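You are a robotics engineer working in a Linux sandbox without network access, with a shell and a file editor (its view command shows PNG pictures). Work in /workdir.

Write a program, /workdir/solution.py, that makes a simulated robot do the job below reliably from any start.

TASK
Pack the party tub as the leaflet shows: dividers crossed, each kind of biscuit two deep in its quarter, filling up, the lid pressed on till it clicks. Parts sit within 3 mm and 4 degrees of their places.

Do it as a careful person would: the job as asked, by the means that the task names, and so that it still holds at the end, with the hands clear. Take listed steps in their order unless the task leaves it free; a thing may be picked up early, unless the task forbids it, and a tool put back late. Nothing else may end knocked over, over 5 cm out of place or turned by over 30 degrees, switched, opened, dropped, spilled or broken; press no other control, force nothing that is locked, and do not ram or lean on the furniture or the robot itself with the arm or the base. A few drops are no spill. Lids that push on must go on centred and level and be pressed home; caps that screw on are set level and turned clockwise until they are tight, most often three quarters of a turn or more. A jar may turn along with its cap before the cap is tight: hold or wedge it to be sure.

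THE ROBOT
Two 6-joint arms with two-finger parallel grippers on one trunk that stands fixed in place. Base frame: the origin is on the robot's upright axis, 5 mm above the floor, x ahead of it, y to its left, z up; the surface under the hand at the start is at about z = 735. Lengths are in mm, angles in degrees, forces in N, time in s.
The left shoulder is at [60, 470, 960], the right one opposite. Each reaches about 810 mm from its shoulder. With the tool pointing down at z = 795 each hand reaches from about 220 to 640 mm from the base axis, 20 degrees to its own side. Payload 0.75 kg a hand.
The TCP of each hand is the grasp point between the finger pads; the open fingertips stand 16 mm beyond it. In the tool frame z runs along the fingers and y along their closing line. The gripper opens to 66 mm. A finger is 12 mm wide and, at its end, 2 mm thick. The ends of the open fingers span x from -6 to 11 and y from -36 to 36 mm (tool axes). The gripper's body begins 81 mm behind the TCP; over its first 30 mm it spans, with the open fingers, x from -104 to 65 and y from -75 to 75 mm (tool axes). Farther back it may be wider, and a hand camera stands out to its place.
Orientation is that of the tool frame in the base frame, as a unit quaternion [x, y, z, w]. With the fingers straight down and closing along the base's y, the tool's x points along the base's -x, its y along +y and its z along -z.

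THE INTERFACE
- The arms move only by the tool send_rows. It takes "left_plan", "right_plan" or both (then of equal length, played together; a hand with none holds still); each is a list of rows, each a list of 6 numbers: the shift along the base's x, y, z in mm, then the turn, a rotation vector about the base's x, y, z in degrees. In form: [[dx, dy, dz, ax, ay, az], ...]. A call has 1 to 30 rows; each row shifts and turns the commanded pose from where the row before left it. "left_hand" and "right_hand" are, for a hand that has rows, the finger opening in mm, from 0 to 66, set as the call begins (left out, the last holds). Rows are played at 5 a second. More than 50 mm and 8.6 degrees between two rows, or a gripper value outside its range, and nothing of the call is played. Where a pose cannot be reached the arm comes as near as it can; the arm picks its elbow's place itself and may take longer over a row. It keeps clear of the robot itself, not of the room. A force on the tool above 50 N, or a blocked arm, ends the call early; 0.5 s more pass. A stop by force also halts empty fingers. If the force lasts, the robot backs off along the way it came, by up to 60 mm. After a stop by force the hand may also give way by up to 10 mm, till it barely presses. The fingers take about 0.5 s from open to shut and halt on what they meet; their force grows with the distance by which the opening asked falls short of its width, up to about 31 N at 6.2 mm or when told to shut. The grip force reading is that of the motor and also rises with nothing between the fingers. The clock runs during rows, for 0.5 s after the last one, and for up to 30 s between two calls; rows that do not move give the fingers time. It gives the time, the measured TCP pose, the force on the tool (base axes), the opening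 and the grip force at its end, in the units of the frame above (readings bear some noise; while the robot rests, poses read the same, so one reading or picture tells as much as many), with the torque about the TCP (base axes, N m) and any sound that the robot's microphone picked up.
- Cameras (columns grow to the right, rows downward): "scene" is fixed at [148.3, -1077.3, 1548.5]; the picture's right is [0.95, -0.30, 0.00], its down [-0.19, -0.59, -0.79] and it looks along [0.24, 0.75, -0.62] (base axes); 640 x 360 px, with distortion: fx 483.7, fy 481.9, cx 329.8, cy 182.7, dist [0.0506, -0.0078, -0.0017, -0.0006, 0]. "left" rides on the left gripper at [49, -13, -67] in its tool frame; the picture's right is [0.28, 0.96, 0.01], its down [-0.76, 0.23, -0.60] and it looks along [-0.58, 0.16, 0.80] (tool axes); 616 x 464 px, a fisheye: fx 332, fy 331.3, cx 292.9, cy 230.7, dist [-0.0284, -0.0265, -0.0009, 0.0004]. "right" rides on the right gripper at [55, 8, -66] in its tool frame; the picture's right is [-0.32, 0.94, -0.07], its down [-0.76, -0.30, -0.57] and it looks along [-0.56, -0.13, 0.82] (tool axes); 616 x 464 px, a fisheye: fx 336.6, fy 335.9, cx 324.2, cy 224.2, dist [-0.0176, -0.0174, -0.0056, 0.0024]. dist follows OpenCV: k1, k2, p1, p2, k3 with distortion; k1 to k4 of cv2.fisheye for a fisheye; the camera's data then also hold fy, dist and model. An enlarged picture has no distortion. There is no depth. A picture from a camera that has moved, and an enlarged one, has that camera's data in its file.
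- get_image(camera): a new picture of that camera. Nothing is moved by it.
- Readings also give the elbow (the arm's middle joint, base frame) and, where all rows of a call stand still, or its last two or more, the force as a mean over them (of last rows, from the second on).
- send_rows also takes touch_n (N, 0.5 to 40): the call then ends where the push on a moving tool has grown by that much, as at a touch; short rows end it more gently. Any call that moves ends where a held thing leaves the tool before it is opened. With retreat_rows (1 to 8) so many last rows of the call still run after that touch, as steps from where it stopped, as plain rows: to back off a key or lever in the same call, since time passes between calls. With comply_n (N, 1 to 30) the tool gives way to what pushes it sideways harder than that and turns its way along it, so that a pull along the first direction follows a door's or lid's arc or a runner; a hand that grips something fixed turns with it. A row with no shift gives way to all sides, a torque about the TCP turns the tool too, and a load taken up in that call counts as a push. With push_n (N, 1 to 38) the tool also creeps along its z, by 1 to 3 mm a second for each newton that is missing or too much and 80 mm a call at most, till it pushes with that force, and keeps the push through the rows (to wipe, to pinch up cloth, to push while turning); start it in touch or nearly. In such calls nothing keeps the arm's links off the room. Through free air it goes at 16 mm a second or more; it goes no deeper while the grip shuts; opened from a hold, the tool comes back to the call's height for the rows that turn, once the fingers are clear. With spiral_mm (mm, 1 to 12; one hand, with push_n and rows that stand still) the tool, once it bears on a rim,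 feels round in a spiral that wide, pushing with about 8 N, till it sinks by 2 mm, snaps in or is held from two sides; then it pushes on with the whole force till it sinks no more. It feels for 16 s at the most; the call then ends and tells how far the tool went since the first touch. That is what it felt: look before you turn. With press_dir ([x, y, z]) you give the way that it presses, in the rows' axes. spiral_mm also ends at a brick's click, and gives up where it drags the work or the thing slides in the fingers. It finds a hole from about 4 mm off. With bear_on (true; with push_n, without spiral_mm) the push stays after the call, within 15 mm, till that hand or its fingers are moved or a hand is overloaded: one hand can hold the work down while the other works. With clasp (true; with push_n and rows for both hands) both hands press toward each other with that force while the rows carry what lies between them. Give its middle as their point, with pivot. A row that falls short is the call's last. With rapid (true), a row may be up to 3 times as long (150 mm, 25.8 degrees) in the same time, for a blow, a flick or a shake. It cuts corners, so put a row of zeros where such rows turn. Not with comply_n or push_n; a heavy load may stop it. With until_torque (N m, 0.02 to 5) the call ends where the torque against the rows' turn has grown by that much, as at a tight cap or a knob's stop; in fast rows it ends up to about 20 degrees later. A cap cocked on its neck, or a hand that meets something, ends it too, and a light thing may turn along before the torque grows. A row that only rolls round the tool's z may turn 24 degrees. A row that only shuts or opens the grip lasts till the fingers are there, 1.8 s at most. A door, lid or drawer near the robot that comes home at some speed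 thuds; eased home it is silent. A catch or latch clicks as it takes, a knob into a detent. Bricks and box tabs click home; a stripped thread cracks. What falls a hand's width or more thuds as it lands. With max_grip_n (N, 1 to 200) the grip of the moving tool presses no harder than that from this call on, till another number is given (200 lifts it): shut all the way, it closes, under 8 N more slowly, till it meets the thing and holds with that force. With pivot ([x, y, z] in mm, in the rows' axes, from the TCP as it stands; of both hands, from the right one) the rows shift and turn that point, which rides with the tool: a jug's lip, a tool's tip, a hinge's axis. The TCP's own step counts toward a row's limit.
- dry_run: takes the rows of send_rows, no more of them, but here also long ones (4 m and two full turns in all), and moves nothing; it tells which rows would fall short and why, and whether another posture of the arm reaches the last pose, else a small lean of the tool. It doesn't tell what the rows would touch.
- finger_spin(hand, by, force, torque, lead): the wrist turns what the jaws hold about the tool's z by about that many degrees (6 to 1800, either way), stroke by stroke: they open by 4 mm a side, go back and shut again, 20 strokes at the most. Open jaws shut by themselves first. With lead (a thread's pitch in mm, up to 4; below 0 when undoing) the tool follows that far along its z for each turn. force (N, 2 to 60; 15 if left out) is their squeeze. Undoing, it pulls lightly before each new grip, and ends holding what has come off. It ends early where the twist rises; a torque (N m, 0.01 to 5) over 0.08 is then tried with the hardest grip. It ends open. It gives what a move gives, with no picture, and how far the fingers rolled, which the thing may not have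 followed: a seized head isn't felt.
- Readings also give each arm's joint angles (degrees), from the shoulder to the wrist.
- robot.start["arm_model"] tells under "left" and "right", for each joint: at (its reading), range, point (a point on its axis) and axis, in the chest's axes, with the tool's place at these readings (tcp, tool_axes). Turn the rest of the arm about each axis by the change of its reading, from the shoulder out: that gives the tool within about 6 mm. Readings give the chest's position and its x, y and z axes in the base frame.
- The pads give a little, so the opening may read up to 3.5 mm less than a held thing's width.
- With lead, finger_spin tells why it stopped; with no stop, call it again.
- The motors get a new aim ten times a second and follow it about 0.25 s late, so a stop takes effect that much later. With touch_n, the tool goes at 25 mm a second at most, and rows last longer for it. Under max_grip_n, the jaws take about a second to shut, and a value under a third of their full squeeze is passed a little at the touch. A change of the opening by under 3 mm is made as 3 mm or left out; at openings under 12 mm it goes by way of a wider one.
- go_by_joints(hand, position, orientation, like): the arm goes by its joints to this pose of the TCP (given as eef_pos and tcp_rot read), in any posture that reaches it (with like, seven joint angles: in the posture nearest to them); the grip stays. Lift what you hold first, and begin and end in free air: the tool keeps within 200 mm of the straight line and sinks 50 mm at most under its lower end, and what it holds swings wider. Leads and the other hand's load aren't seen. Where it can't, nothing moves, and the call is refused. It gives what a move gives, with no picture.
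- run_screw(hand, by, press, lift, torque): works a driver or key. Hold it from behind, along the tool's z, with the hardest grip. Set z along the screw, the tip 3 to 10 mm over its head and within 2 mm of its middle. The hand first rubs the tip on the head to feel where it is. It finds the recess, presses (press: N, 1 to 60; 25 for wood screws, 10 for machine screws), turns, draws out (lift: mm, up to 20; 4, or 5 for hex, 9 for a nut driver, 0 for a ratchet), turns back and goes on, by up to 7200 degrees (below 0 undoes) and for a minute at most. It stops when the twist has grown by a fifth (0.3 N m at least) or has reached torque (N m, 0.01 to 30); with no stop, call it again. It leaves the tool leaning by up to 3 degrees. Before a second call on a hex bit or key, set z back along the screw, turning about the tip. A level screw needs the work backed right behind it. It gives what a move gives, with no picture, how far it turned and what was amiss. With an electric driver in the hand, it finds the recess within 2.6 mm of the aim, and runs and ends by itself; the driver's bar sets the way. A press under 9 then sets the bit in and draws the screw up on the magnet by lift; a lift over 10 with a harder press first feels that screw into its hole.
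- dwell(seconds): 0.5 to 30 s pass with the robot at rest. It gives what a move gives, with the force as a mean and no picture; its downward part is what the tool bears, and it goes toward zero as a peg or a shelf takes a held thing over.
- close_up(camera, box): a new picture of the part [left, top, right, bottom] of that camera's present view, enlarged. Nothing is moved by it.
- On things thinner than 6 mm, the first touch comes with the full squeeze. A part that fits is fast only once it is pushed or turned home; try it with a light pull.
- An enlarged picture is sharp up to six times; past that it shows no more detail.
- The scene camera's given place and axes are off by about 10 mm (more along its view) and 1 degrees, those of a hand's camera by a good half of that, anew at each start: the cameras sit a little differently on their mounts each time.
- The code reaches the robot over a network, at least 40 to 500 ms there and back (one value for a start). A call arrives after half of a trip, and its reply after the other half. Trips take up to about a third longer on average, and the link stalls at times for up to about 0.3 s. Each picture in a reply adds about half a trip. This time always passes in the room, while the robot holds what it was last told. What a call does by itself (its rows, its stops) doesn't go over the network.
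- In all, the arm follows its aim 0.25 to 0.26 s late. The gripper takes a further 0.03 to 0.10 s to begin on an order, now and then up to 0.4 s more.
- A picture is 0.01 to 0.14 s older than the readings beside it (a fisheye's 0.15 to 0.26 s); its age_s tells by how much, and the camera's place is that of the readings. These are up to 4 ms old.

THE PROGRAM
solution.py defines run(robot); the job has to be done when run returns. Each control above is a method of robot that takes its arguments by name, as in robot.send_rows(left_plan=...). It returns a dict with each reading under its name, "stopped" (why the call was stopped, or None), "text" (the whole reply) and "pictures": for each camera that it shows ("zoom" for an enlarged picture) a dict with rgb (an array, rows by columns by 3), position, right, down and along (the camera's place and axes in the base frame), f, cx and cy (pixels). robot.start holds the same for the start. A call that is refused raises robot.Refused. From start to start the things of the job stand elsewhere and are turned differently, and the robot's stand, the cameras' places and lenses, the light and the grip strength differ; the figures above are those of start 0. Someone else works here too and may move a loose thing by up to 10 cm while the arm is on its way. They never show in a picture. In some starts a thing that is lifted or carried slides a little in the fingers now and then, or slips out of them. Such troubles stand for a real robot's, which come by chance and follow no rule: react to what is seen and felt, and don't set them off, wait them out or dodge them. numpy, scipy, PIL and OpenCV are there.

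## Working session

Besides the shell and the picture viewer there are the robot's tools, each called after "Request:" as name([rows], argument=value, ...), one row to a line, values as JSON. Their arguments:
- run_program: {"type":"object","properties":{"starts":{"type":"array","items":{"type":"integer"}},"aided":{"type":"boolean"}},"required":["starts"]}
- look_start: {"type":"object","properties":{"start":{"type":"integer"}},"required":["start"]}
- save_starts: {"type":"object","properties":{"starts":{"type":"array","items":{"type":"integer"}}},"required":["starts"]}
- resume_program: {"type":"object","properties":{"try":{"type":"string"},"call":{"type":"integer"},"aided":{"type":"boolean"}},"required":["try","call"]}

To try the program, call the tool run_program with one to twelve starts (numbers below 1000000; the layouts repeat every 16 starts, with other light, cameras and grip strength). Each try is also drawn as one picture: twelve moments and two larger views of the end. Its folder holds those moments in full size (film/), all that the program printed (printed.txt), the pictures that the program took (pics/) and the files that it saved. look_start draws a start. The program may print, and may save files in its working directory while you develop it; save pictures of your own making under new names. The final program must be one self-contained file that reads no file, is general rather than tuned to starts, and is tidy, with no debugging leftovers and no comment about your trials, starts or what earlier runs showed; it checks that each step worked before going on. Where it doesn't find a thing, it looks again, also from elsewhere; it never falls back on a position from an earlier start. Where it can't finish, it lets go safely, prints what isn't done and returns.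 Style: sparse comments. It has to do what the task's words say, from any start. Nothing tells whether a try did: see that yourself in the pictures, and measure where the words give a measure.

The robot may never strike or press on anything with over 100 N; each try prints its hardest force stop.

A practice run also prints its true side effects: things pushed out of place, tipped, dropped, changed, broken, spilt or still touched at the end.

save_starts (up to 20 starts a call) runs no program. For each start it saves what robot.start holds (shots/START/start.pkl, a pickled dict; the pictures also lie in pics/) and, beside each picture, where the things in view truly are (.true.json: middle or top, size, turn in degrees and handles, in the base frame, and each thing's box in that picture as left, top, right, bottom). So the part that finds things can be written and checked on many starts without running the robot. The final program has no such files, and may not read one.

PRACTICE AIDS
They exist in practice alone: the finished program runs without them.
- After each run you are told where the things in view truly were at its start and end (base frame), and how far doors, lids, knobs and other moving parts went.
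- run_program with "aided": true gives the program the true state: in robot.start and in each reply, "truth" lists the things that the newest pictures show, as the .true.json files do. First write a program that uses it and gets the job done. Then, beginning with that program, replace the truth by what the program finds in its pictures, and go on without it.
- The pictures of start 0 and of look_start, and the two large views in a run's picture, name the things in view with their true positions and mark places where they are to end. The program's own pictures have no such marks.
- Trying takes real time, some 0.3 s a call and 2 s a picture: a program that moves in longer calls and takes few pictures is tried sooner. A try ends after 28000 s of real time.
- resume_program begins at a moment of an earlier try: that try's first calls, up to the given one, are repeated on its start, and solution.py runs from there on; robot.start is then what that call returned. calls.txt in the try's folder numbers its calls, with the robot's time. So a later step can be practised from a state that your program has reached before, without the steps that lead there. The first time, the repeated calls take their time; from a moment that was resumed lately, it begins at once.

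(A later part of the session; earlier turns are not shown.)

```bash
cd /workdir && cat src/f_arm.py
```

```text
# ---------------------------------------------------------------- moving an arm

REACH = 580.0
PLATFORM_FRONT, PLATFORM_HALF, PLATFORM_TOP = 175.0, 605.0, 835.0
TREMOR = np.array([0.08, 0.12, 0.16, 0.16, 0.15, 0.16])
COMPLIANCE = np.array([0, 0.011, 0.0073, 0, 0, 0])
FINGERTIP = np.array([3.4, 0.0, 16.0])


def pointing(heading, pitch=0.0, roll=0.0):
    """The tool pointing down with its camera looking along the heading, the fingers pitched that way."""
    return rot_z(heading) @ rot_y(180 - pitch) @ rot([roll, 0, 0])


def tips_at(R, point):
    return frame(R, point - R @ FINGERTIP)


class Arm:
    """Friction makes each joint trail its command by some slack, so the command leads by as much."""

    def __init__(self, robot, world, side):
        self.robot, self.world, self.side = robot, world, side
        self.reply = robot.start
        self.clicked = False
        self.held, self.span = None, 0.0
        self.command = self.joints - self.sag(self.joints)
        self.friction = np.array([0.13, 1.22, 0.37, 0.12, 0.25, 0.16])
        # for each joint, the covariance of its command and its friction
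        self.cov = np.array([np.diag([0.1, (0.2 * f) ** 2]) for f in self.friction])

    @property
    def joints(self):
        return self.world.joints[self.side]

    @property
    def pose(self):
        return self.world.pose(self.side)

    @property
    def tips(self):
        return apply(self.pose, FINGERTIP)

    @property
    def opening(self):
        return self.reply[self.side + "_opening"]

    def bearing(self, point):
        x, y = (point - SHOULDERS[self.side])[:2]
        return np.degrees(np.arctan2(y, x))

    def reaches(self, T):
        q = self.world.joints_for(self.side, T)
        T = forward(self.side, q)
        wrist, body = wrist_of(self.side, T), apply(T, [0, 0, -95])
        front, half = (177, 350) if body[2] > 940 else (216, PLATFORM_HALF + 35)
        clear = body[0] > front + max(50 * abs(T[0, 1]), -36 * T[0, 0]) or abs(body[1]) > half
        return (clear and 130 < norm(wrist[:2]) and norm(wrist) < REACH
                and abs(q[3]) < 80 and 6 < q[4] < 120 and abs(q[5]) < 165)

    def barrier(self, *poses):
        """An endless cost unless the arm reaches all these poses."""
        return 0 if all(self.reaches(T) for T in poses) else np.inf

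    def load(self, q):
        return norm(wrist_of(self.side, forward(self.side, q))[:2]) / 500

    def slack(self, q):
        return self.friction * [1, 0.3 + 0.7 * self.load(q), 1, 1, 1, 1]

    def sag(self, q):
        return np.array([0, 1.42 * self.load(q), max(1.1 * np.sin(np.radians(q[1] + q[2])) - 0.58, 0), 0, 0, 0])

    def send(self, rows, opening=None, **options):
        options[self.side + "_plan"] = np.round(rows, 4).tolist()
        if opening is not None:
            options[self.side + "_hand"] = float(np.clip(opening, 0, 66))
        self.reply = self.robot.send_rows(**options)
        self.clicked |= any(word in str(self.reply.get("heard")) for word in ("snap", "click"))
        for side in SHOULDERS:
            self.world.moved(side, read_joints(self.reply, side))
        return self.reply

    def follow(self, path, in_touch=False, **options):
        """Plays joint waypoints. Returns why the move was stopped, if it was."""
        q, run, commands = self.joints, np.zeros(6), [self.command]
        for target in path:
            step = target - q
            step *= (step * run > 0) | (abs(step) > 0.6 * TREMOR)
            run = np.where(run * step < 0, step, run + step)
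            q = q + step
            commands.append(target - self.sag(target) + np.sign(run) * self.slack(target))
        rows = []
        for a, b in zip(commands, commands[1:]):
            row = difference(forward(self.side, b), forward(self.side, a))
            parts = int(max(norm(row[:3]) / 48, norm(row[3:]) / 8.3)) + 1
            rows += [row / parts] * parts
        rows += [np.zeros(6)] * 2
        for i in range(0, len(rows), 30):
            if self.send(rows[i:i + 30], **options)["stopped"]:
                self.forget_command()
                return self.reply["stopped"]
        self.cov[:, 0, 0] += TREMOR ** 2 * (0.06 + norm(commands[-1] - self.command) / 100)
        self.command = commands[-1]
        if not in_touch:
            self.learn(np.sign(run) * ((run + self.joints - q) * np.sign(run) > TREMOR))
        return None

    def learn(self, dragged):
        slack = self.slack(self.joints)
        lead = self.command - self.joints + self.sag(self.joints)
        for j in range(6):
            way = dragged[j] or np.sign(lead[j]) * (abs(lead[j]) > slack[j])
            if way:
                effect = np.array([-1.0, way * slack[j] / self.friction[j]])
                gain = self.cov[j] @ effect / (effect @ self.cov[j] @ effect + TREMOR[j] ** 2)
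                change = gain * (lead[j] - way * slack[j])
                self.command[j] += change[0]
                self.friction[j] = max(self.friction[j] + change[1], 0.02)
                self.cov[j] -= np.outer(gain, effect @ self.cov[j])

    def forget_command(self):
        self.command = self.joints - self.sag(self.joints)
        self.cov[:, 0, 0] = 4.0

    def glide(self, *poses, step=30.0, **options):
        """Moves along straight lines through these poses."""
        path = [self.joints]
        for T in poses:
            start, goal = path[-1], self.world.joints_for(self.side, T)
            A, B = forward(self.side, start), forward(self.side, goal)
            turn = max(norm(difference(B, A)[3:]), abs(goal[5] - start[5]) / 1.5)
            count = int(max(norm(B[:3, 3] - A[:3, 3]) / step, turn / 7.5)) + 1
            for t in np.arange(1, count + 1) / count:
                q = backward(self.side, frame(unit(((1 - t) * A + t * B)[:3, :3].T).T, ((1 - t) * A + t * B)[:3, 3]))
                path.append(np.r_[q[:5], (1 - t) * start[5] + t * goal[5]])
        return self.follow(path[1:], **options)

    def miss(self, T, lever=40.0, upright=0.5):
        """How far the tool is from a pose, in mm, counting turns at the end of a lever."""
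        error = difference(T, self.pose)
        return norm(np.r_[error[:2], upright * error[2], lever * np.radians(error[3:])])

    def go(self, *poses, within=None, lever=40.0, upright=0.5, **options):
        """Glides through the poses and, if asked, corrects until it is near enough to the last one."""
        stopped = self.glide(*poses, **options)
        for attempt in range(10):
            if stopped:
                raise Failed(f"the {self.side} arm was stopped: {stopped}")
            if self.held and self.opening < self.span / 2:
                raise Failed(f"the {self.held} has left the fingers")
            if within is None or self.miss(poses[-1], lever, upright) < within + 0.04 * attempt ** 2:
                return
            if self.reply[self.side + "_mean force"][2] > 10:
                break
            stopped = self.glide(poses[-1])
        raise Failed(f"the {self.side} arm did not get to its place")

    def grip(self, opening, force=None):
        options = {} if force is None else {"max_grip_n": force}
        self.send(np.zeros((4, 6)), opening, **options)
        return self.opening

    def press(self, force):
        """Bears straight down from where the tool is, loading only the joints that carry the force."""
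        q = self.joints
        drop = np.array([forward(self.side, q)[2, 3] - forward(self.side, q + 0.01 * e)[2, 3] for e in np.eye(6)])
        strain = force * drop / 0.01 * COMPLIANCE
        goal = q - self.sag(q) + strain + np.clip(strain, 0, self.slack(q)) * [0, 1, 0, 0, 0, 0]
        row = difference(forward(self.side, goal), forward(self.side, self.command))
        self.command = goal
        if self.send([row / 6] * 6 + [np.zeros(6)] * 4)["stopped"]:
            self.forget_command()
```

```bash
cd /workdir && sed -n 1,440p src/h_job.py
```

```text
# ---------------------------------------------------------------- the job

CLEAR_HEIGHT = 92.0
SOFT_GRIP, FULL_GRIP = 4, 200
PAD_GIVE = 1.1
LAYER_TOLERANCES = 1.8, 2.2
GROUND = np.stack(np.mgrid[180:620:2.0, -480:320:2.0, 0:1], -1)[:, :, 0]


def cheapest(options, surcharge, what):
    """The best plan of these (cost, *plan); the slow surcharge is worked out only where it may matter."""
    least, best = np.inf, None
    for cost, *plan in sorted(options, key=lambda option: option[0]):
        if cost >= least:
            break
        cost += surcharge(*plan)
        if cost < least:
            least, best = cost, plan
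    if best is None:
        raise Failed(f"{what} is out of reach")
    return best


def depth_in(points, spot):
    """How far a spot lies inside the outline round these points, seen from above."""
    return cv2.pointPolygonTest(cv2.convexHull(np.float32(points)[:, :2].copy()), (spot[0], spot[1]), True)


class Job:
    def __init__(self, robot):
        self.world = World(robot.start)
        self.arms = {side: Arm(robot, self.world, side) for side in SHOULDERS}
        self.left, self.right = self.arms["left"], self.arms["right"]
        self.eyes = Eyes(robot, self.world, self.arms)
        self.order = None
        self.spots = []
        self.fitted = []
        self.stacks = [[] for _ in QUARTERS]
        self.unchecked = set()
        self.last_seen = None
        self.last_used = self.right
        self.flip = 0
        self.way_up = []
        self.fumbles = 0

    # ------------------------------------------------------------ getting about

    def place(self, name, offset=(0, 0, 0)):
        return apply(self.world.pose(name), np.array(offset) * self.world.scale)

    def on_table(self, x, y, height=0.0):
        return np.array([x, y, self.world.pose("table")[2, 3] + height])

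    def other(self, arm):
        return self.left if arm is self.right else self.right

    def holder(self):
        return next((arm for arm in self.arms.values() if arm.held), None)

    def nearest_arm(self, point):
        return min(self.arms.values(), key=lambda arm: norm(point - SHOULDERS[arm.side]))

    def raised(self, T):
        lowest = min(apply(T, FINGERTIP)[2], apply(T, HAND_CORNERS)[:, 2].min())
        return shifted(T, UP * max(self.on_table(0, 0, CLEAR_HEIGHT)[2] - lowest, 0))

    def rise(self, arm):
        T = self.raised(arm.pose)
        if T[2, 3] > arm.pose[2, 3] + 8:
            arm.go(shifted(arm.pose, 4 * UP), shifted(arm.pose, 8 * UP), T, step=12)

    def park(self, arm):
        T = frame(pointing(0), SHOULDERS[arm.side] + [260, 0, 20])
        if norm(difference(T, arm.pose)[:3]) > 40:
            self.rise(arm)
            arm.go(shifted(arm.pose, UP * max(T[2, 3] - 60 - arm.pose[2, 3], 0) / 2), T)

    def travel(self, arm, T, **options):
        """Goes to a pose over the top of everything, with the other arm out of the way."""
        self.last_used = arm
        if np.sign(SHOULDERS[arm.side][1]) * (T[1, 3] - self.other(arm).pose[1, 3]) < 380:
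            self.park(self.other(arm))
        if norm(T[:2, 3] - arm.pose[:2, 3]) < 15 and norm(difference(T, arm.pose)[3:]) < 8:
            arm.go(T, step=12, **options)
        else:
            self.rise(arm)
            arm.go(self.raised(T), T, **options)

    def viewpoint(self, arm, R, target, distance, aside=0.0):
        """The tool's pose that has a target in the part of the camera's view that the fingers leave free."""
        eye = self.world.pose(arm.side + " camera", arm.side)[:3, 3]
        ray = unit(np.array([-0.08 if arm.held else -0.27, aside - eye[1] / 170, 1.0]))
        return frame(R, target - R @ (eye + distance * ray)), R @ ray

    def aim(self, arm, target, distance, heading=None, pitch=0):
        """Looks down at a point."""
        wanted, fuss = (arm.bearing(target), 0.04) if heading is None else (heading, 0.5)
        options = [(lean + fuss * abs(turn), self.viewpoint(arm, pointing(wanted + turn, lean), target, distance)[0])
                   for lean, turn in itertools.product(range(pitch, 50, 5), range(-120, 121, 30))]
        self.travel(arm, *cheapest(options, arm.barrier, "a viewpoint"), opening=None if arm.held else 66)

    def peek(self, arm, target, direction):
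        """Looks at a point along about this direction."""
        options = []
        for turn, lean, aside in itertools.product(range(-120, 121, 20), range(-30, 31, 10), (-0.35, 0, 0.35)):
            T, ray = self.viewpoint(arm, pointing(arm.bearing(target) + turn, lean), target, 185, aside)
            options.append((angle_between(ray, direction) + abs(turn) / 20 + abs(lean) / 5 + 10 * abs(aside), T))
        self.travel(arm, *cheapest(options, arm.barrier, "a viewpoint"), opening=66)

    def locate(self, arm, name):
        """Finds the tub or the lid again, from ever farther off."""
        for distance, x, y in ((230, 0, 0), (320, 0, 0), (320, 0, -110), (320, 0, 110), (320, 100, 0), (320, -70, 0)):
            self.aim(arm, self.place(name) + [x, y, 20], distance)
            if self.eyes.find(self.eyes.look(arm.side), name):
                return
        raise Failed(f"the {name} is no longer to be seen")

    # ------------------------------------------------------------ looking the table over

    def tour(self):
        """Pictures of the whole table, the likeliest parts first."""
        for x in (380, 500, 270):
            for arm, ys in ((self.right, (-90, -250, -410, -570)), (self.left, (300, 150, 0))):
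                for y in ys:
                    self.aim(arm, self.on_table(x, y), 330, 0, -10)
                    yield self.eyes.look(arm.side), y == 0

    def survey(self):
        eyes, tubs = self.eyes, []
        for side, arm in self.arms.items():
            if not eyes.calibrate(side, eyes.lenses[side]):
                self.aim(arm, self.on_table(380, SHOULDERS[side][1] / 4), 300, 0)
                if not eyes.calibrate(side, eyes.take(side)):
                    raise Failed(f"the {side} camera does not show the fingers")
        for view, round_done in self.tour():
            below = self.world.pose(view.camera)[:3, 3]
            if "lid" not in eyes.things:
                any(score > 0.6 and eyes.adopt(view, "lid", LID, T, 0.75, 40)
                    for score, T in eyes.candidates(view, LID, below, 350, 2))
            elif norm((self.place("lid") - below)[:2]) < 300:
                eyes.find(view, "lid")
            eyes.notice_biscuits(view, (0.5, 0.4))
            tubs += eyes.candidates(view, TUB, below, 350, 6)
            if round_done and "lid" in eyes.things and eyes.loose and self.pick_out_tub(tubs):
                return
        raise Failed("the tub, its lid and the biscuits were not all found")

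    def pick_out_tub(self, candidates):
        tried = []
        for _, T in sorted(candidates, key=lambda candidate: -candidate[0]):
            centre = T[:3, 3]
            if (len(tried) == 4 or norm(centre - self.place("lid")) < 130
                    or any(norm(centre - other) < 60 for other in tried)
                    or any(norm(centre - self.place(name)) < 85 for name in self.eyes.loose)):
                continue
            tried.append(centre)
            arm = self.nearest_arm(centre)
            self.aim(arm, centre + 20 * UP, 230)
            view = self.eyes.look(arm.side)
            for _, near in self.eyes.candidates(view, TUB, centre, 110, 3):
                if self.eyes.adopt(view, "tub", TUB, frame(rot_z(wrap(yaw_of(near), 90)), near[:3, 3]), 0.7, 32):
                    return True
        return False

    def find_clear_spots(self):
        """Notes where a biscuit could be set down. Only near and behind the things is there sure to be table."""
        eyes, maps = self.eyes, []
        self.last_seen = np.mean([self.place(name) for name in eyes.loose], 0)
        for target in (self.last_seen, self.on_table(310, -10), self.place("tub", (30, 30, 0))):
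            arm = self.nearest_arm(target)
            self.aim(arm, target, 330, 0, -10)
            view = eyes.look(arm.side)
            eyes.notice_biscuits(view, (0.5, 0.4))
            maps.append(np.nan_to_num(eyes.clutter(view, GROUND + self.on_table(0, 0, 5)), nan=1.0))
        tray = [self.place(name) for name in eyes.loose]
        bare = np.all([norm((GROUND - spot)[..., :2]) > 29 for spot in tray], 0)
        disc = norm(np.mgrid[-15:16, -15:16].T) < 15
        clutter = np.min([ndimage.convolve(seen * bare, disc / disc.sum())[::4, ::4] for seen in maps], 0)
        table = np.concatenate([spot + ring(25, 0, 8) for spot in tray]
                               + [self.place(name, around([[75, 75, 0]], 4)) for name in ("tub", "lid")])
        table = np.r_[table, table + [80, 0, 0]]
        self.spots = [(500 * mess + 10 * (-45 < depth_in(tray, spot) < -8) + max(-depth_in(table, spot), 0) / 2,
                       spot + TRAY_FLOOR * UP * (depth_in(tray, spot) > -30))
                      for spot, mess in zip(GROUND[::4, ::4].reshape(-1, 3), clutter.ravel())
                      if mess < 0.15 and depth_in(table, spot) > -25 and not eyes.within("lid", spot, 30)]

    def read_leaflet(self):
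        for across, pitch, distance in ((-40, 40, 400), (100, 40, 400), (-160, 35, 360), (220, 35, 360)):
            target = self.place("tub", (370, across, 110))
            arm = self.nearest_arm(self.place("tub", (0, across, 0)))
            self.aim(arm, target, distance, yaw_of(self.world.pose("tub")), pitch)
            self.order = self.eyes.read_leaflet(arm.side)
            if self.order:
                return
        raise Failed("the leaflet could not be read")

    # ------------------------------------------------------------ taking and letting go

    def close_on(self, arm, name, force, widths, play, middle=(0, 0, 0), face=None):
        """Shuts the fingers, which centre the thing and turn the face with this normal square to themselves."""
        opening = arm.grip(0, force)
        if not widths[0] < opening < widths[1]:
            arm.grip(max(opening, widths[1]) + 4)
            self.fumble(name, f"the fingers missed the {name}")
        arm.held, arm.span, grip, self.fumbles = name, opening, arm.side + " grip", 0
        self.world.link(grip, arm.side, frame(p=FINGERTIP - 6 * UP), np.zeros(6))
        T, middle = self.world.pose(name, grip), np.array(middle) * self.world.scale
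        R = T[:3, :3]
        if face is not None:
            R = rot(np.degrees(np.cross(R @ face, [0, np.sign(R[1] @ face), 0]))) @ R
        self.world.link(name, grip, frame(R, apply(T, middle) * [1, 0, 1] - R @ middle), play)

    def lift(self, arm, way):
        """Lifts a wide part, first drawing it this way out from under the robot's platform if need be."""
        points = self.place(arm.held, np.concatenate(self.eyes.things[arm.held].bodies))
        nearest = points[abs(points[:, 1]) < PLATFORM_HALF + 12, 0].min(initial=np.inf)
        out = way / max(abs(way[0]), 0.5) * np.sign(way[0]) * max(PLATFORM_FRONT + 14 - nearest, 0)
        height = 80 if points[:, 0].min() > PLATFORM_FRONT + 55 else PLATFORM_TOP + 30 - points[:, 2].min()
        self.way_up = [shifted(arm.pose, shift) for shift in (3 * UP, out + 7 * UP, out + 25 * UP, out + height * UP)]
        arm.go(*self.way_up[:3], step=5)
        arm.go(self.way_up[3], step=12)

    def let_go(self, arm, opening):
        arm.held = None
        arm.grip(opening)
        self.rise(arm)

    def note_loss(self, name):
        """Forgets how a thing lies that has fallen or been disturbed."""
        if kind_of(name) in KINDS:
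            self.last_seen = self.on_table(*self.place(name)[:2], 15)
            self.eyes.loose.discard(name)
            self.stacks = [[other for other in stack if other != name] for stack in self.stacks]
        else:
            self.eyes.stand(name, FALLEN_LID if name == "lid" else divider(SLOTS[name], "pale"), self.world.pose(name))

    def fumble(self, name, problem):
        self.fumbles += 1
        self.note_loss(name)
        raise Failed(problem)

    def put_down(self, arm):
        """Frees a hand: a biscuit goes to a clear spot, another part back to where it was taken from."""
        name = arm.held
        if kind_of(name) in KINDS:
            self.set_down(arm)
        else:
            self.travel(arm, self.way_up[-1], within=2)
            arm.glide(*self.way_up[-2::-1], step=6)
            self.note_loss(name)
            self.let_go(arm, arm.opening + 16)

    def contents(self):
        return self.fitted + [stack[-1] for stack in self.stacks if stack]

    def watch(self, arm):
        """Measures the held thing and the tub under it in one picture. Tells whether the tub is still there."""
        view = self.eyes.look(arm.side)
        if not self.eyes.track_held(view, arm) and arm.held not in SLOTS:
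            raise Failed(f"the {arm.held} has shifted in the fingers")
        self.world.fade("tub", 1.0, spread(0.8, 0, 0, 0.4))
        return self.eyes.track_tub(view, self.contents(), arm.held != "lid")

    def hover(self, arm, target, **options):
        """Holds a thing at a pose over the tub until a picture of both confirms it."""
        for _ in range(4):
            if angle_between(target()[:3, 2], arm.pose[:3, 2]) > 12 and not arm.reaches(target()):
                break
            self.travel(arm, target(), within=1.6, **options)
            if not self.watch(arm):
                self.locate(self.other(arm) if arm.held == "lid" else arm, "tub")
            elif arm.miss(target(), **options) < 3.5:
                return
        raise Failed(f"the {arm.held} could not be lined up with the tub")

    def look_into_tub(self, arm, towards):
        """Measures the tub and its contents from above. Returns the parts that are about where they should be."""
        self.world.fade("tub", 1.0, spread(1.5, 0, 0, 0.7))
        for _ in range(2):
            self.aim(arm, self.place("tub", (*towards, 20)), 185, pitch=-10)
            view = self.eyes.look(arm.side)
            if arm.held:
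                self.eyes.track_held(view, arm)
            if self.eyes.find(view, "tub") or self.eyes.track_tub(view, self.fitted):
                return [name for name in self.contents() if self.eyes.track(view, name)]
            self.locate(arm, "tub")
        raise Failed("the tub cannot be made out")

    def room(self, T, opening, skip=None):
        """The least gap between the hand at this pose and the table, the tub, its dividers or a biscuit."""
        world, k = self.world, self.world.scale
        points, corners = apply(T, finger_points(opening)), apply(T, HAND_CORNERS)
        local = apply(inverse(world.pose("tub")), points) / k
        far, near, z = abs(local[:, :2]).max(1), abs(local[:, :2]).min(1), local[:, 2]
        wall = TUB_FOOT_HALF - 1.25 + (TUB_HALF - TUB_FOOT_HALF) * z / TUB_HEIGHT
        gaps = [z.min(), np.maximum(abs(far - wall) - 1.25, 3 * (z - TUB_HEIGHT)).min(),
                np.max([near - 1.5, far - DIVIDER_HALF, 3 * (z - TUB_FLOOR - DIVIDER_HEIGHT)], 0).min()]
        if min(gaps[1:]) < -0.6:
            return -np.inf
        gaps += [self.eyes.biscuit_gap(name, points) for name in self.eyes.loose.union(*self.stacks) if name != skip]
        for name, top in (("tub", TUB_HEIGHT), ("lid", BOARD_TOP + KNOB_TOP)):
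            over = abs(apply(inverse(world.pose(name)), corners)[:, :2]).max(1) < TUB_HALF * k + 25
            gaps.append((corners[:, 2] - self.on_table(0, 0)[2] - np.where(over, top, 14) * k).min())
        return min(gaps)

    def squeeze(self, T, opening, skip):
        """The cost of a tight place for the hand."""
        return 10 * max(2.0 - self.room(T, opening, skip), 0)

    # ------------------------------------------------------------ dividers

    def find_divider(self, name):
        eyes, arm = self.eyes, self.right
        guesses = [self.place(name)] if name in eyes.things else []
        away = unit((self.place("lid") - self.place("tub")) * [1, 1, 0])
        guesses += [self.place("lid") + 150 * rot_z(turn) @ away for turn in (0, 50, -50, 110, -110)]
        for guess in guesses:
            guess = np.maximum(guess, [230, -np.inf, 0])
            self.aim(arm, guess, 280, 0)
            lines = eyes.divider_lines(eyes.look(arm.side), guess, 150)
            for T in lines:
                centre = T[:3, 3]
                heading = wrap(yaw_of(T), 180)
                across = rot_z(heading)[:, 1]
                across = across * np.sign(across @ (centre - self.place("lid")))
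                for side in (1, -1):
                    self.aim(arm, centre + 75 * side * across + 17 * UP, 210, heading)
                    view = eyes.look(arm.side, centre + ring(115, 17, 12))
                    if eyes.identify_divider(view, centre, name):
                        return
        raise Failed(f"the {name} was not found")

    def divider_seat(self, name, flip, height=0.0):
        turn = 90 * (SLOTS[name] > 0) + flip
        return self.world.pose("tub") @ frame(rot_z(turn), (TUB_FLOOR * self.world.scale + height) * UP)

    def effort(self, arm, *poses):
        """A cost for how far the wrist has to twist for these poses, endless if one is out of reach."""
        return arm.barrier(*poses) + sum(abs(self.world.joints_for(arm.side, T)[5]) for T in poses) / 35

    def take_divider(self, name):
        world, arm = self.world, self.right
        self.find_divider(name)
        # beyond the slot, so that the camera keeps it in view
        tips = [22, 0, DIVIDER_HEIGHT * world.scale - 13]
        options = [(abs(pitch), tips_at(pointing(turn, pitch), rot_z(turn) @ tips), flip)
                   for turn, pitch, flip in itertools.product((0, 180), range(-20, 31, 5), (0, 180))]
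        hold, self.flip = cheapest(
            options, lambda T, flip: self.effort(arm, world.pose(name) @ T, self.divider_seat(name, flip) @ T), f"the {name}")

        def grasp(height):
            return shifted(world.pose(name) @ hold, height * UP)

        self.travel(arm, grasp(30), within=2, opening=20)
        if not self.eyes.track(self.eyes.look(arm.side), name, 0.45, 8):
            raise Failed(f"the {name} has moved")
        arm.go(grasp(20), within=1.5)
        arm.go(grasp(0), within=1.2, step=5)
        self.eyes.track(self.eyes.look(arm.side), name, 0.45, 6)
        if arm.miss(grasp(0)) > 1.2:
            arm.go(grasp(0), within=1.2)
        self.close_on(arm, name, FULL_GRIP, (0.8, 6), [1.2, 0.12, 1.5, 0.25, 0.4, 0.3], face=[0, 1, 0])
        self.eyes.track_held(self.eyes.look(arm.side), arm)
        self.eyes.things[name] = divider(SLOTS[name], "any")
        self.lift(arm, world.pose(name)[:3, 0])
        return arm

    def fit_divider(self, name):
        world = self.world
        arm = self.holder() or self.take_divider(name)

        def seat(height, turn=0):
            return self.divider_seat(name, self.flip + turn, height * world.scale) @ inverse(world.pose(name, arm.side))

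        self.hover(arm, lambda: seat(60), lever=76)
        # turned aside, its ends pass the rim with room to spare
        aside = min((-14, 14), key=lambda turn: arm.barrier(seat(40, turn)))
        arm.go(seat(52, aside), within=2, lever=76, step=6)
        arm.go(seat(40, aside), within=1.7, lever=50, upright=1, step=3)
        arm.go(seat(40), within=1.6, lever=76, upright=0.7, step=2)
        self.watch(arm)
        arm.go(seat(38), within=1.0, lever=76, upright=0.3, step=3)
        for height in (24, 10, 0.5):
            arm.go(seat(height), step=3)
            if arm.pose[2, 3] - seat(height)[2, 3] > 4.5:
                raise Failed(f"the {name} stuck on its way down")
        world.link(name, "tub", inverse(world.pose("tub")) @ self.divider_seat(name, self.flip),
                   spread(0.7, 0.4, 0.7, 0.4))
        self.eyes.things[name] = divider(SLOTS[name], "warm")
        self.fitted.append(name)
        self.let_go(arm, 12)

    def cross_dividers(self):
        for name in SLOTS:
            if name not in self.fitted:
                self.fit_divider(name)
            if not any(name in self.look_into_tub(self.right, towards) for towards in ((-25, -25), (30, 30), (-30, 30))):
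                raise Failed(f"the {name} is not to be seen in its place")

    # ------------------------------------------------------------ biscuits

    def biscuit_seat(self, quarter):
        """Where the next biscuit of a quarter goes."""
        return self.place("tub", [*QUARTERS[quarter], TUB_FLOOR + len(self.stacks[quarter]) * BISCUIT_HEIGHT])

    def stack(self, name, quarter):
        """Enters a biscuit as seated, subject to a check."""
        seat = apply(inverse(self.world.pose("tub")), self.biscuit_seat(quarter))
        self.world.link(name, "tub", frame(p=seat), spread(0, 0.5, 1, 1))
        self.eyes.things[name] = biscuit(kind_of(name))
        self.eyes.loose.discard(name)
        self.stacks[quarter].append(name)
        self.unchecked.add(quarter)

    def quarter_plan(self, arm, quarter, normal=None):
        """(pitch, turn) to hold a biscuit level in its quarter, the fingers square to the dividers, or None."""
        seat, yaw = self.biscuit_seat(quarter), yaw_of(self.world.pose("tub"))
        plans = []
        for turn, pitch in itertools.product((-180, -90, 0, 90), range(-6, 25, 3)):
            R = pointing(yaw + turn, pitch)
            tilt = 0 if normal is None else angle_between(R[2], normal)
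            if tilt < 12 and all(arm.reaches(tips_at(R, seat + height * UP)) for height in (8, 66)):
                plans.append((abs(pitch) + tilt ** 2 / 10 + abs(wrap(yaw + turn - arm.bearing(seat))) / 45, pitch, turn))
        return min(plans)[1:] if plans else None

    def packers(self, quarter):
        """The arms that can fill a quarter, the better one first, with the pitch that each needs."""
        plans = [(arm, self.quarter_plan(arm, quarter)) for arm in (self.right, self.left)]
        pitches = sorted(((arm, plan[0]) for arm, plan in plans if plan), key=lambda pair: pair[1])
        if not pitches:
            raise Failed("the tub is out of reach")
        return pitches

    def least_pitch(self, arm, point):
        bearing = arm.bearing(point)
        turns = (0, 90, -90, 120, -120) if point[0] < 280 else (0,)
        return next((pitch for pitch in range(0, 37, 3) for turn in turns
                     if arm.reaches(tips_at(pointing(bearing + turn, pitch), point))), np.inf)

    def lies_plainly(self, name):
```

```bash
cd /workdir && sed -n 440,880p src/h_job.py
```

```text
    def lies_plainly(self, name):
        """Whether a single picture from above is sure to show a biscuit."""
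        return tilt_of(self.world.pose(name)) < 15 and not self.eyes.in_tub(self.place(name)) and self.fumbles < 3

    def biscuit_hold(self, arm, name, view, pitch):
        """How best to take a biscuit as it lies, by its rim or its faces, so that it is level at this pitch:
        the tool's turn, the tips' offset from the biscuit's middle, and the opening."""
        radius = BISCUIT_RADIUS * self.world.scale
        middle, normal = self.place(name, BISCUIT_MIDDLE), self.world.pose(name)[:3, 2]
        grips = [(0, 0, 11)] + [(back, 1.5, 5) for back in ((0, 4, -4) if view else (0, 4, -4, 8, -8, 11, -11))]
        level, options = pointing(0, pitch)[2], []
        headings = yaw_of(self.world.pose("tub")) + np.arange(0, 360, 15)
        for heading, crowd in zip(headings, self.eyes.crowding(view, middle, headings) if view else 0 * headings):
            for lean, roll in itertools.product(range(-42, 43, 3), [0] if view else (0, 4, -4, 9, -9, 18, -18, 30, -30)):
                R = pointing(heading, lean, roll)
                _, across, along = normal @ R
                cost = (40 * crowd + abs(wrap(heading - arm.bearing(middle))) / 45 + (lean ** 2 + roll ** 2) / 60
                        + angle_between(normal @ R, level) * (3 if normal[2] < -0.5 else 1))
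                if abs(across) < 0.2:
                    depth = 4 * (1 - along ** 2) * (abs(normal[2]) < 0.9)
                    options += [(cost + 40 * abs(across) + abs(back) + 2 * high + 11 - wider,
                                 R, back * R[:, 0] + (depth - high - 0.8) * R[:, 2], 2 * radius + wider)
                                for back, high, wider in grips]
                elif abs(across) > 0.94:
                    edge = (5 - radius) * unit(R[:, 2] - along * normal)
                    options.append((cost + 300 * (1 - abs(across)), R, edge + 5 * R[:, 2], 22))

        def surcharge(R, offset, opening):
            T = tips_at(R, middle + offset)
            return arm.barrier(T, T @ frame(p=-24 * UP)) or self.squeeze(T, opening, name)

        return cheapest(options, surcharge, f"the {name}")

    def take_biscuit(self, arm, name, R, offset, opening):
        eyes, k = self.eyes, self.world.scale
        plain = self.lies_plainly(name)

        def grasp(distance):
            return tips_at(R, self.place(name, BISCUIT_MIDDLE) + offset - distance * R[:, 2])

        self.travel(arm, grasp(24 if plain else 45), within=2, opening=opening if opening > 30 else 50)
        view = eyes.look(arm.side)
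        if eyes.in_tub(self.place(name)):
            eyes.track_tub(view, self.fitted)
        if not eyes.track(view, name) and plain:
            self.fumble(name, f"the {name} has moved")
        arm.go(grasp(11 if plain else 26), within=1.3, step=6, opening=opening)
        arm.go(grasp(0), within=1.4, upright=0.8, step=4)
        if opening > 30:
            width = 2 * k * BISCUIT_RADIUS
            self.close_on(arm, name, SOFT_GRIP, (width - 9, width + 1.5), spread(1.5, 1, 2, 1), BISCUIT_MIDDLE)
        else:
            width = k * BISCUIT_HEIGHT
            self.close_on(arm, name, SOFT_GRIP, (5, 19), spread(2, 2, 2, 2), BISCUIT_MIDDLE, UP)
        across = self.world.pose(name, arm.side)[1, :3]
        eyes.things[name] = biscuit(kind_of(name), squash=max(1 - (arm.span + PAD_GIVE) / width, 0) * np.outer(across, across))
        eyes.loose.remove(name)
        self.rise(arm)

    def set_down(self, giver):
        """Sets the held biscuit down, as nearly filling up as can be, where its packer gets a good hold of it."""
        world, eyes, name = self.world, self.eyes, giver.held
        taker = self.packers(self.order.index(kind_of(name)))[0][0]
        others = np.array([self.place(other) for other in eyes.loose] + [self.place("lid")])
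        spots = []
        for cost, spot in self.spots:
            spot = self.on_table(*spot)
            gap = min(norm((others - spot)[:, :2]).min() - 2 * BISCUIT_RADIUS * world.scale,
                      abs(apply(inverse(world.pose("tub")), spot)[:2]).max() - (TUB_HALF + 30) * world.scale)
            if gap > 4:
                stretch = [max(norm((spot - SHOULDERS[arm.side])[:2]) - 560, 0) for arm in (giver, taker)]
                spots.append((cost + max(16 - gap, 0) + stretch[0] / 4 + stretch[1] / 2 + max(280 - spot[0], 0) / 3
                              + norm(spot - SHOULDERS[taker.side]) / 30, spot))
        spots.sort(key=lambda pair: pair[0])

        def rest(spot, heading, lean, roll, height):
            R, held = pointing(heading, lean, roll), world.pose(name, giver.side)
            depth = BISCUIT_HEIGHT / 2 * abs(R[2] @ held[:3, 2]) + BISCUIT_RADIUS * norm(R[:2] @ held[:3, 2])
            return frame(R, spot + (depth * world.scale + height) * UP - R @ apply(held, BISCUIT_MIDDLE * world.scale))

        def surcharge(*plan):
            return giver.barrier(rest(*plan, 0), rest(*plan, 40)) or self.squeeze(rest(*plan, 1), giver.opening + 10, name)

        leans = []
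        for lean, roll in itertools.product(range(-48, 52, 3), (0, -20, 20, -36, 36)):
            tilt = angle_between(pointing(0, lean, roll)[2], world.pose(name, giver.side)[:3, 2])
            # up to about 100 degrees it stands on its rim, beyond that it falls on its face
            leans.append((min(tilt ** 2 / 12, 1.5 * tilt) + lean ** 2 / 100 + abs(roll) / 2 if tilt < 99 else 500 - tilt, lean, roll))
        plan = cheapest([(cost + more + abs(turn) / 45, spot, giver.bearing(spot) + turn, lean, roll)
                         for cost, spot in spots[:8] + spots[8::len(spots) // 24 + 1]
                         for more, lean, roll in sorted(leans)[:16] for turn in range(-150, 181, 30)],
                        surcharge, "a clear spot on the table")
        self.travel(giver, rest(*plan, 25), within=2.5)
        eyes.track_held(eyes.look(giver.side), giver)
        giver.go(rest(*plan, 8), within=2, upright=1, step=8)
        giver.go(rest(*plan, 1.5), step=3)
        tilt, giver.held = tilt_of(world.pose(name)), None
        world.link(name, "table", frame(p=plan[0] - self.on_table(0, 0)), spread(4, 2, 1, 1))
        eyes.things[name] = biscuit(kind_of(name))
        eyes.loose.add(name)
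        if tilt > 25 or self.fumbles:
            self.note_loss(name)
        giver.grip(giver.opening + 10)
        giver.go(giver.pose @ frame(p=-24 * UP), step=8)
        self.rise(giver)

    def fetch_biscuit(self, quarter):
        """Takes a biscuit for a quarter, if possible with an arm that can also seat it."""
        eyes, kind, packers = self.eyes, self.order[quarter], self.packers(quarter)
        packer, least = packers[0]
        name = min(eyes.of_kind(kind), key=lambda name: (tilt_of(self.world.pose(name)) < 15,
                                                         norm(self.place(name) - SHOULDERS[packer.side])))
        needs = {arm: self.least_pitch(arm, self.place(name)) for arm in self.arms.values()}
        direct = [(arm, pitch) for arm, pitch in packers if max(needs[arm] - 6, pitch) <= least + 3]
        helpers = [(arm, 3) for arm in needs if arm is packer or needs[packer] > 24]
        arm, pitch = min(direct or helpers, key=lambda pair: needs[pair[0]] + pair[1])
        view = None
        if self.lies_plainly(name):
            self.aim(arm, self.place(name, BISCUIT_MIDDLE), 180)
            view = eyes.look(arm.side)
            if name not in eyes.notice_biscuits(view) and not (name in eyes.loose and eyes.track(view, name)):
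                self.fumble(name, f"the {name} has moved")
        self.take_biscuit(arm, name, *self.biscuit_hold(arm, name, view, pitch))

    def deliver_biscuit(self, arm):
        """Seats the held biscuit in its quarter, or sets it down if this hold or this arm won't do."""
        world, name = self.world, arm.held
        quarter = self.order.index(kind_of(name))
        layer = len(self.stacks[quarter])
        plan = self.quarter_plan(arm, quarter, world.pose(name, arm.side)[:3, 2])
        if not plan or plan[0] > self.packers(quarter)[0][1] + 9 or layer > min(map(len, self.stacks)):
            return self.set_down(arm)
        opening = 2 * BISCUIT_RADIUS * world.scale + 3.3 + 2 * layer

        def seat(height, roll=0):
            R = pointing(yaw_of(world.pose("tub")) + plan[1], plan[0], roll)
            middle = BISCUIT_MIDDLE * world.scale
            return frame(R, self.biscuit_seat(quarter) + height * UP + middle - R @ apply(world.pose(name, arm.side), middle))

        def surcharge(height, roll):
            return arm.barrier(seat(height, roll)) + 20 * (self.room(seat(height, roll), opening) < 0.5)

        self.hover(arm, lambda: seat(58 - 12 * layer))
        # touching down would drag what lies below; the fingers get deeper if they lean away from the wall
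        least = 3.5 + 0.25 * tilt_of(seat(0) @ world.pose(name, arm.side))
        low, roll = cheapest([(height + abs(roll) / 3, height, roll) for roll in range(-5, 6)
                              for height in np.arange(least + abs(roll) / 6, 11, 0.5)], surcharge, "the tub's floor")
        arm.go(seat(low + 13, roll), seat(low + 7, roll), within=1.5, step=10)
        self.watch(arm)
        arm.go(seat(low, roll), within=0.9, lever=20, upright=0.35, step=3)
        self.stack(name, quarter)
        self.let_go(arm, opening)

    def check_quarter(self, quarter):
        """Measures the top biscuit of a quarter, and strikes it off the stack if it is out of place."""
        stack, arms = self.stacks[quarter], [arm for arm, _ in self.packers(quarter)]
        if stack:
            name, arm = stack[-1], self.last_used if self.last_used in arms else arms[0]
            self.world.fade(name, 1.0, spread(3.5, 0, 0, 0))
            if name not in self.look_into_tub(arm, QUARTERS[quarter] * 0.7):
                return self.note_loss(name)
            if norm((self.place(name) - self.biscuit_seat(quarter))[:2]) > LAYER_TOLERANCES[len(stack) - 1]:
                return self.eyes.loose.add(stack.pop())
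        self.unchecked.remove(quarter)

    # ------------------------------------------------------------ stray biscuits

    def known(self, kind):
        held = [arm.held for arm in self.arms.values() if arm.held and kind_of(arm.held) == kind]
        return self.eyes.of_kind(kind) + self.stacks[self.order.index(kind)] + held

    def missing(self):
        return [kind for kind in KINDS if len(self.known(kind)) < 2]

    def find_stray(self, kind):
        """Finds a lost biscuit, however it lies: near where it was lost, or else anywhere on the table."""
        eyes, where, tried = self.eyes, self.last_seen, []
        seats = sorted((self.place("tub", [*quarter, 15]) for quarter in QUARTERS), key=lambda seat: norm(seat - where))
        hideouts = [where] * (not eyes.in_tub(where)) + seats * eyes.in_tub(where, 60)
        arm = self.nearest_arm(where)
        self.aim(arm, where, 260, pitch=-15)
        for view, _ in itertools.chain([(eyes.look(arm.side), None)], self.tour()):
            eyes.track(view, "tub")
            if self.fumbles < 2:
                eyes.notice_biscuits(view)
            centre, radius = (self.world.pose(view.camera)[:3, 3], 200) if tried else (where, 130)
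            for point in [*eyes.blobs(view, kind, self.known(kind), centre, radius), *hideouts]:
                if kind in self.missing() and all(norm(point - other) > 25 for other in tried):
                    tried.append(point)
                    self.inspect(kind, point)
            if kind not in self.missing():
                return
        raise Failed(f"a {kind} biscuit was not found")

    def inspect(self, kind, point):
        """Looks at a point from three sides, and enters the biscuits of this kind that lie there."""
        world, eyes, arm, shots = self.world, self.eyes, self.nearest_arm(point), []
        if self.least_pitch(arm, point + [30, 0, 0]) > 36:
            return
        slants = ring(0.5, -1, 3)
        if eyes.in_tub(point, 10):
            # through the clear walls, as the dividers would be in the way
            slants = np.array([[0, 0, -1], [-0.55, 0, -1], [0, -0.55, -1]]) * np.sign(apply(inverse(world.pose("tub")), point))
            world.fade("tub", 1.0, spread(2, 0, 0, 1))
        for slant in slants:
            self.peek(arm, point, world.pose("tub")[:3, :3] @ unit(slant))
            view = eyes.look(arm.side)
            if eyes.in_tub(point, 60):
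                eyes.track_tub(view, self.fitted)
            shots.append((view, world.pose("tub", view.camera)))
        poses = [world.pose("tub") @ T for T in eyes.fit_strays(shots, kind, point)]
        core = ring(16, BISCUIT_HEIGHT / 2, 12) * world.scale
        for name in self.known(kind):
            if any(eyes.biscuit_gap(name, apply(T, core)) < (25 if len(poses) > 1 else -2) for T in poses):
                self.note_loss(name)
        for T in poses[:2 - len(self.known(kind))]:
            name, parent = eyes.new_name(kind), "tub" if eyes.in_tub(T[:3, 3]) else "table"
            world.link(name, parent, inverse(world.pose(parent)) @ T, spread(1.0 if parent == "tub" else 6, 1.0, 2, 2))
            eyes.things[name] = biscuit(kind, "any" if parent == "tub" else "colour")
            eyes.loose.add(name)

    def drag(self, name, shift):
        """Slides a biscuit along under the shut fingertips, which bear on it lightly."""
        eyes, normal, fingers = self.eyes, self.world.pose(name)[:3, 2], finger_points(0)
        uphill = BISCUIT_RADIUS * self.world.scale * unit(UP - normal[2] * normal) * (abs(normal[2]) < 0.6)
        origin, top = self.place(name), self.place(name, BISCUIT_MIDDLE) + uphill

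        def touch(heading, lean, ahead):
            poses = (tips_at(pointing(heading, lean), top + ahead * unit(shift) + z * UP) for z in np.arange(18, -12, -0.25))
            return next((T for T in poses if eyes.biscuit_gap(name, apply(T, fingers)) < 0), None)

        def surcharge(arm, heading, lean, ahead):
            rough = tips_at(pointing(heading, lean), top)
            T = None if arm.barrier(shifted(rough, 45 * UP), shifted(rough, shift)) else touch(heading, lean, ahead)
            return np.inf if T is None else self.squeeze(T, 0, name) + self.squeeze(shifted(T, shift), 0, name)

        arm, *plan = cheapest([(abs(lean) + abs(turn) / 30 + ahead + 5 * (arm is not self.last_used),
                                arm, arm.bearing(top) + turn, lean, ahead) for arm in self.arms.values()
                               for lean in range(-20, 26, 5) for turn in range(-90, 91, 30) for ahead in (0, 4, 8)],
                              surcharge, f"the top of the {name}")
        T = touch(*plan)
        self.travel(arm, shifted(T, 45 * UP), opening=0)
        eyes.track_tub(eyes.look(arm.side), self.contents() + [name])
        T = shifted(T, self.place(name) - origin)
        arm.go(shifted(T, 7 * UP), within=1.2, upright=1, step=8)
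        arm.go(shifted(T, -2.5 * UP), step=1.5, in_touch=True)
        T = shifted(T, np.r_[(arm.tips - apply(T, FINGERTIP))[:2], -2.5])
        # the soft joints make the tips fall short
        goal = arm.tips + shift
        for _ in range(5):
            short = (goal - arm.tips) * [1, 1, 0]
            if norm(short) < 0.6:
                break
            T = shifted(T, short)
            arm.go(T, step=2, in_touch=True)
        self.rise(arm)

    def sort_out(self, name):
        """Takes one step with a biscuit that lies wrongly in the tub: slides it home, takes it out or frees it."""
        world, middle = self.world, self.place(name, BISCUIT_MIDDLE)
        quarter = min(range(4), key=lambda quarter: norm((self.biscuit_seat(quarter) - middle)[:2]))
        shift = (self.biscuit_seat(quarter) - middle) * [1, 1, 0]
        self.unchecked.add(quarter)
        if (self.order[quarter] == kind_of(name) and not self.stacks[quarter] and tilt_of(world.pose(name)) < 8
                and self.place(name)[2] < self.biscuit_seat(quarter)[2] + 5):
            if norm(shift) > LAYER_TOLERANCES[0]:
                self.drag(name, shift)
            return self.stack(name, quarter)
        for arm, pitch in self.packers(quarter):
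            try:
                hold = self.biscuit_hold(arm, name, None, pitch)
            except Failed:
                continue
            return self.take_biscuit(arm, name, *hold)
        self.drag(name, shift if abs(world.pose(name)[2, 2]) > 0.98 else 9 * unit(shift))
        self.note_loss(name)

    def strays(self):
        """The biscuits that lie wrongly in the tub, from the top down."""
        return sorted((name for name in self.eyes.loose if self.eyes.in_tub(self.place(name, BISCUIT_MIDDLE))),
                      key=lambda name: -self.place(name, BISCUIT_MIDDLE)[2])

    def pack_biscuits(self):
        for _ in range(70):
            arm, quarter = self.holder(), min(range(4), key=lambda quarter: len(self.stacks[quarter]))
            if arm and self.strays():
                self.set_down(arm)
            elif self.missing() and not arm:
                self.find_stray(self.missing()[0])
            elif self.strays():
                self.sort_out(self.strays()[0])
            elif self.unchecked:
                self.check_quarter(min(self.unchecked))
            elif arm:
                self.deliver_biscuit(arm)
            elif len(self.stacks[quarter]) < 2:
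                self.fetch_biscuit(quarter)
            else:
                return
        raise Failed("the biscuits do not stay in their places")

    # ------------------------------------------------------------ the lid

    def lid_seat(self, turn, height=0.0):
        return self.world.pose("tub") @ frame(rot_z(turn), (LID_SEAT * self.world.scale + height) * UP)

    def take_lid(self):
        world, arm = self.world, self.right
        self.locate(arm, "lid")
        options = []
        for heading, pitch, turn in itertools.product(range(0, 360, 15), range(0, 31, 5), range(0, 360, 90)):
            hold = tips_at(pointing(heading, pitch), (16 * world.scale + pitch / 10) * UP)
            options.append((pitch + abs(wrap(heading, 90)) / 10, hold, turn))
        hold, self.flip = cheapest(
            options, lambda T, turn: self.effort(arm, world.pose("lid") @ T, self.lid_seat(turn) @ T), "the lid")

        def grasp(height):
            return world.pose("lid") @ shifted(hold, height * UP)

        self.travel(arm, grasp(40), within=2, opening=46)
        if not self.eyes.track(self.eyes.look(arm.side), "lid"):
            raise Failed("the lid has moved")
        arm.go(grasp(22), within=2)
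        arm.go(grasp(0), within=1.3, step=6)
        self.close_on(arm, "lid", FULL_GRIP, (17, 33), [1, 0.5, 1.3, 0.5, 0.6, 1])
        for stack in self.stacks:
            self.eyes.things[stack[-1]] = biscuit(kind_of(stack[-1]), "any")
        self.lift(arm, np.array([1.0, 0, 0]))
        return arm

    def set_lid(self):
        world = self.world
        arm = self.holder() or self.take_lid()

        def seat(height):
            return self.lid_seat(self.flip, height) @ inverse(world.pose("lid", arm.side))

        self.hover(arm, lambda: seat(60), lever=80)
        self.hover(arm, lambda: seat(20), lever=80)
        arm.clicked = False
        arm.go(seat(11), within=1.1, lever=80, upright=0.3, step=3)
        arm.go(seat(2.5), step=2)
        world.link("lid", "tub", inverse(world.pose("tub")) @ self.lid_seat(self.flip, 2), spread(3, 3, 2, 2))
        self.eyes.things["lid"] = FALLEN_LID
        self.let_go(arm, arm.opening + 18)

    def lid_is_square(self):
        """Measures the lid against the parts seen through it. Tells whether it lies centred and level."""
        arm, eyes = self.right, self.eyes
        self.aim(arm, self.place("lid", 20 * UP), 165, pitch=-10)
        self.world.fade("tub", 1.0, spread(3, 0, 0, 1))
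        self.world.fade("lid", 1.0, spread(2, 2, 1, 1))
        view = eyes.look(arm.side)
        seen = eyes.track(view, "lid", start=self.world.pose("lid"))
        view.hidden += eyes.patch(view, "lid")
        seen = seen and eyes.track_tub(view, self.contents(), False)
        error = difference(self.world.pose("lid"), self.lid_seat(self.flip))
        return seen and norm(error[:2]) < 2.5 and abs(error[3:]).max() < 1.7

    def press_lid(self):
        arm = self.right
        knob = self.place("lid", (0, 0, KNOB_TOP))
        R = pointing(arm.bearing(knob), self.least_pitch(arm, knob))
        self.travel(arm, tips_at(R, knob + 25 * UP), opening=0)
        arm.go(tips_at(R, knob + 10 * UP), within=1.5)
        arm.go(tips_at(R, knob), step=2)
        for force in (8, 14, 20, 25, 30, 34, 38, 41):
            arm.press(force)
            if arm.clicked:
                break
        arm.press(0)
        arm.go(shifted(arm.pose, 10 * UP), shifted(arm.pose, 80 * UP), step=10)

    def close_tub(self):
        if not (self.right.clicked and self.world.links["lid"][0] == "tub"):
            self.set_lid()
        for _ in range(2):
            if not self.lid_is_square() and not self.right.clicked:
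                raise Failed("the lid lies askew on the tub")
            self.press_lid()
            if self.right.clicked:
                return
        raise Failed("the lid did not click")

    # ------------------------------------------------------------ the whole

    def recover(self):
        """Gets the hands clear after a step has failed, and notes what can no longer be trusted."""
        arm = self.holder()
        if arm and arm.grip(0) < arm.span / 2:
            self.note_loss(arm.held)
            arm.held = None
            if self.eyes.in_tub(arm.tips, 60):
                self.unchecked = set(range(4))
        elif arm:
            self.fumbles += 1
            if self.fumbles > 1:
                self.put_down(arm)
        elif "tub" in self.eyes.things and self.strays() and not self.missing():
            self.note_loss(self.strays()[0])
        for arm in self.arms.values():
            self.rise(arm)

    def withdraw(self):
        if self.holder():
            self.put_down(self.holder())
        for arm in self.arms.values():
            self.park(arm)


def run(robot):
    job = Job(robot)

    def attempt(label, step, tries):
        for count in range(tries):
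            try:
                if count:
                    job.recover()
                step()
                return True
            except (Failed, robot.Refused) as problem:
                print(f"{label}: {problem}")
        return False

    steps = [("look the table over", job.survey, 2), ("find clear spots", job.find_clear_spots, 2),
             ("read the leaflet", job.read_leaflet, 2), ("cross the dividers", job.cross_dividers, 8),
             ("pack the biscuits", job.pack_biscuits, 12), ("press the lid on", job.close_tub, 8)]
    while steps and attempt(*steps[0]):
        del steps[0]
    attempt("clear the hands", job.withdraw, 3)
    if steps:
        print("Not done:", "; ".join(label for label, _, _ in steps))
```

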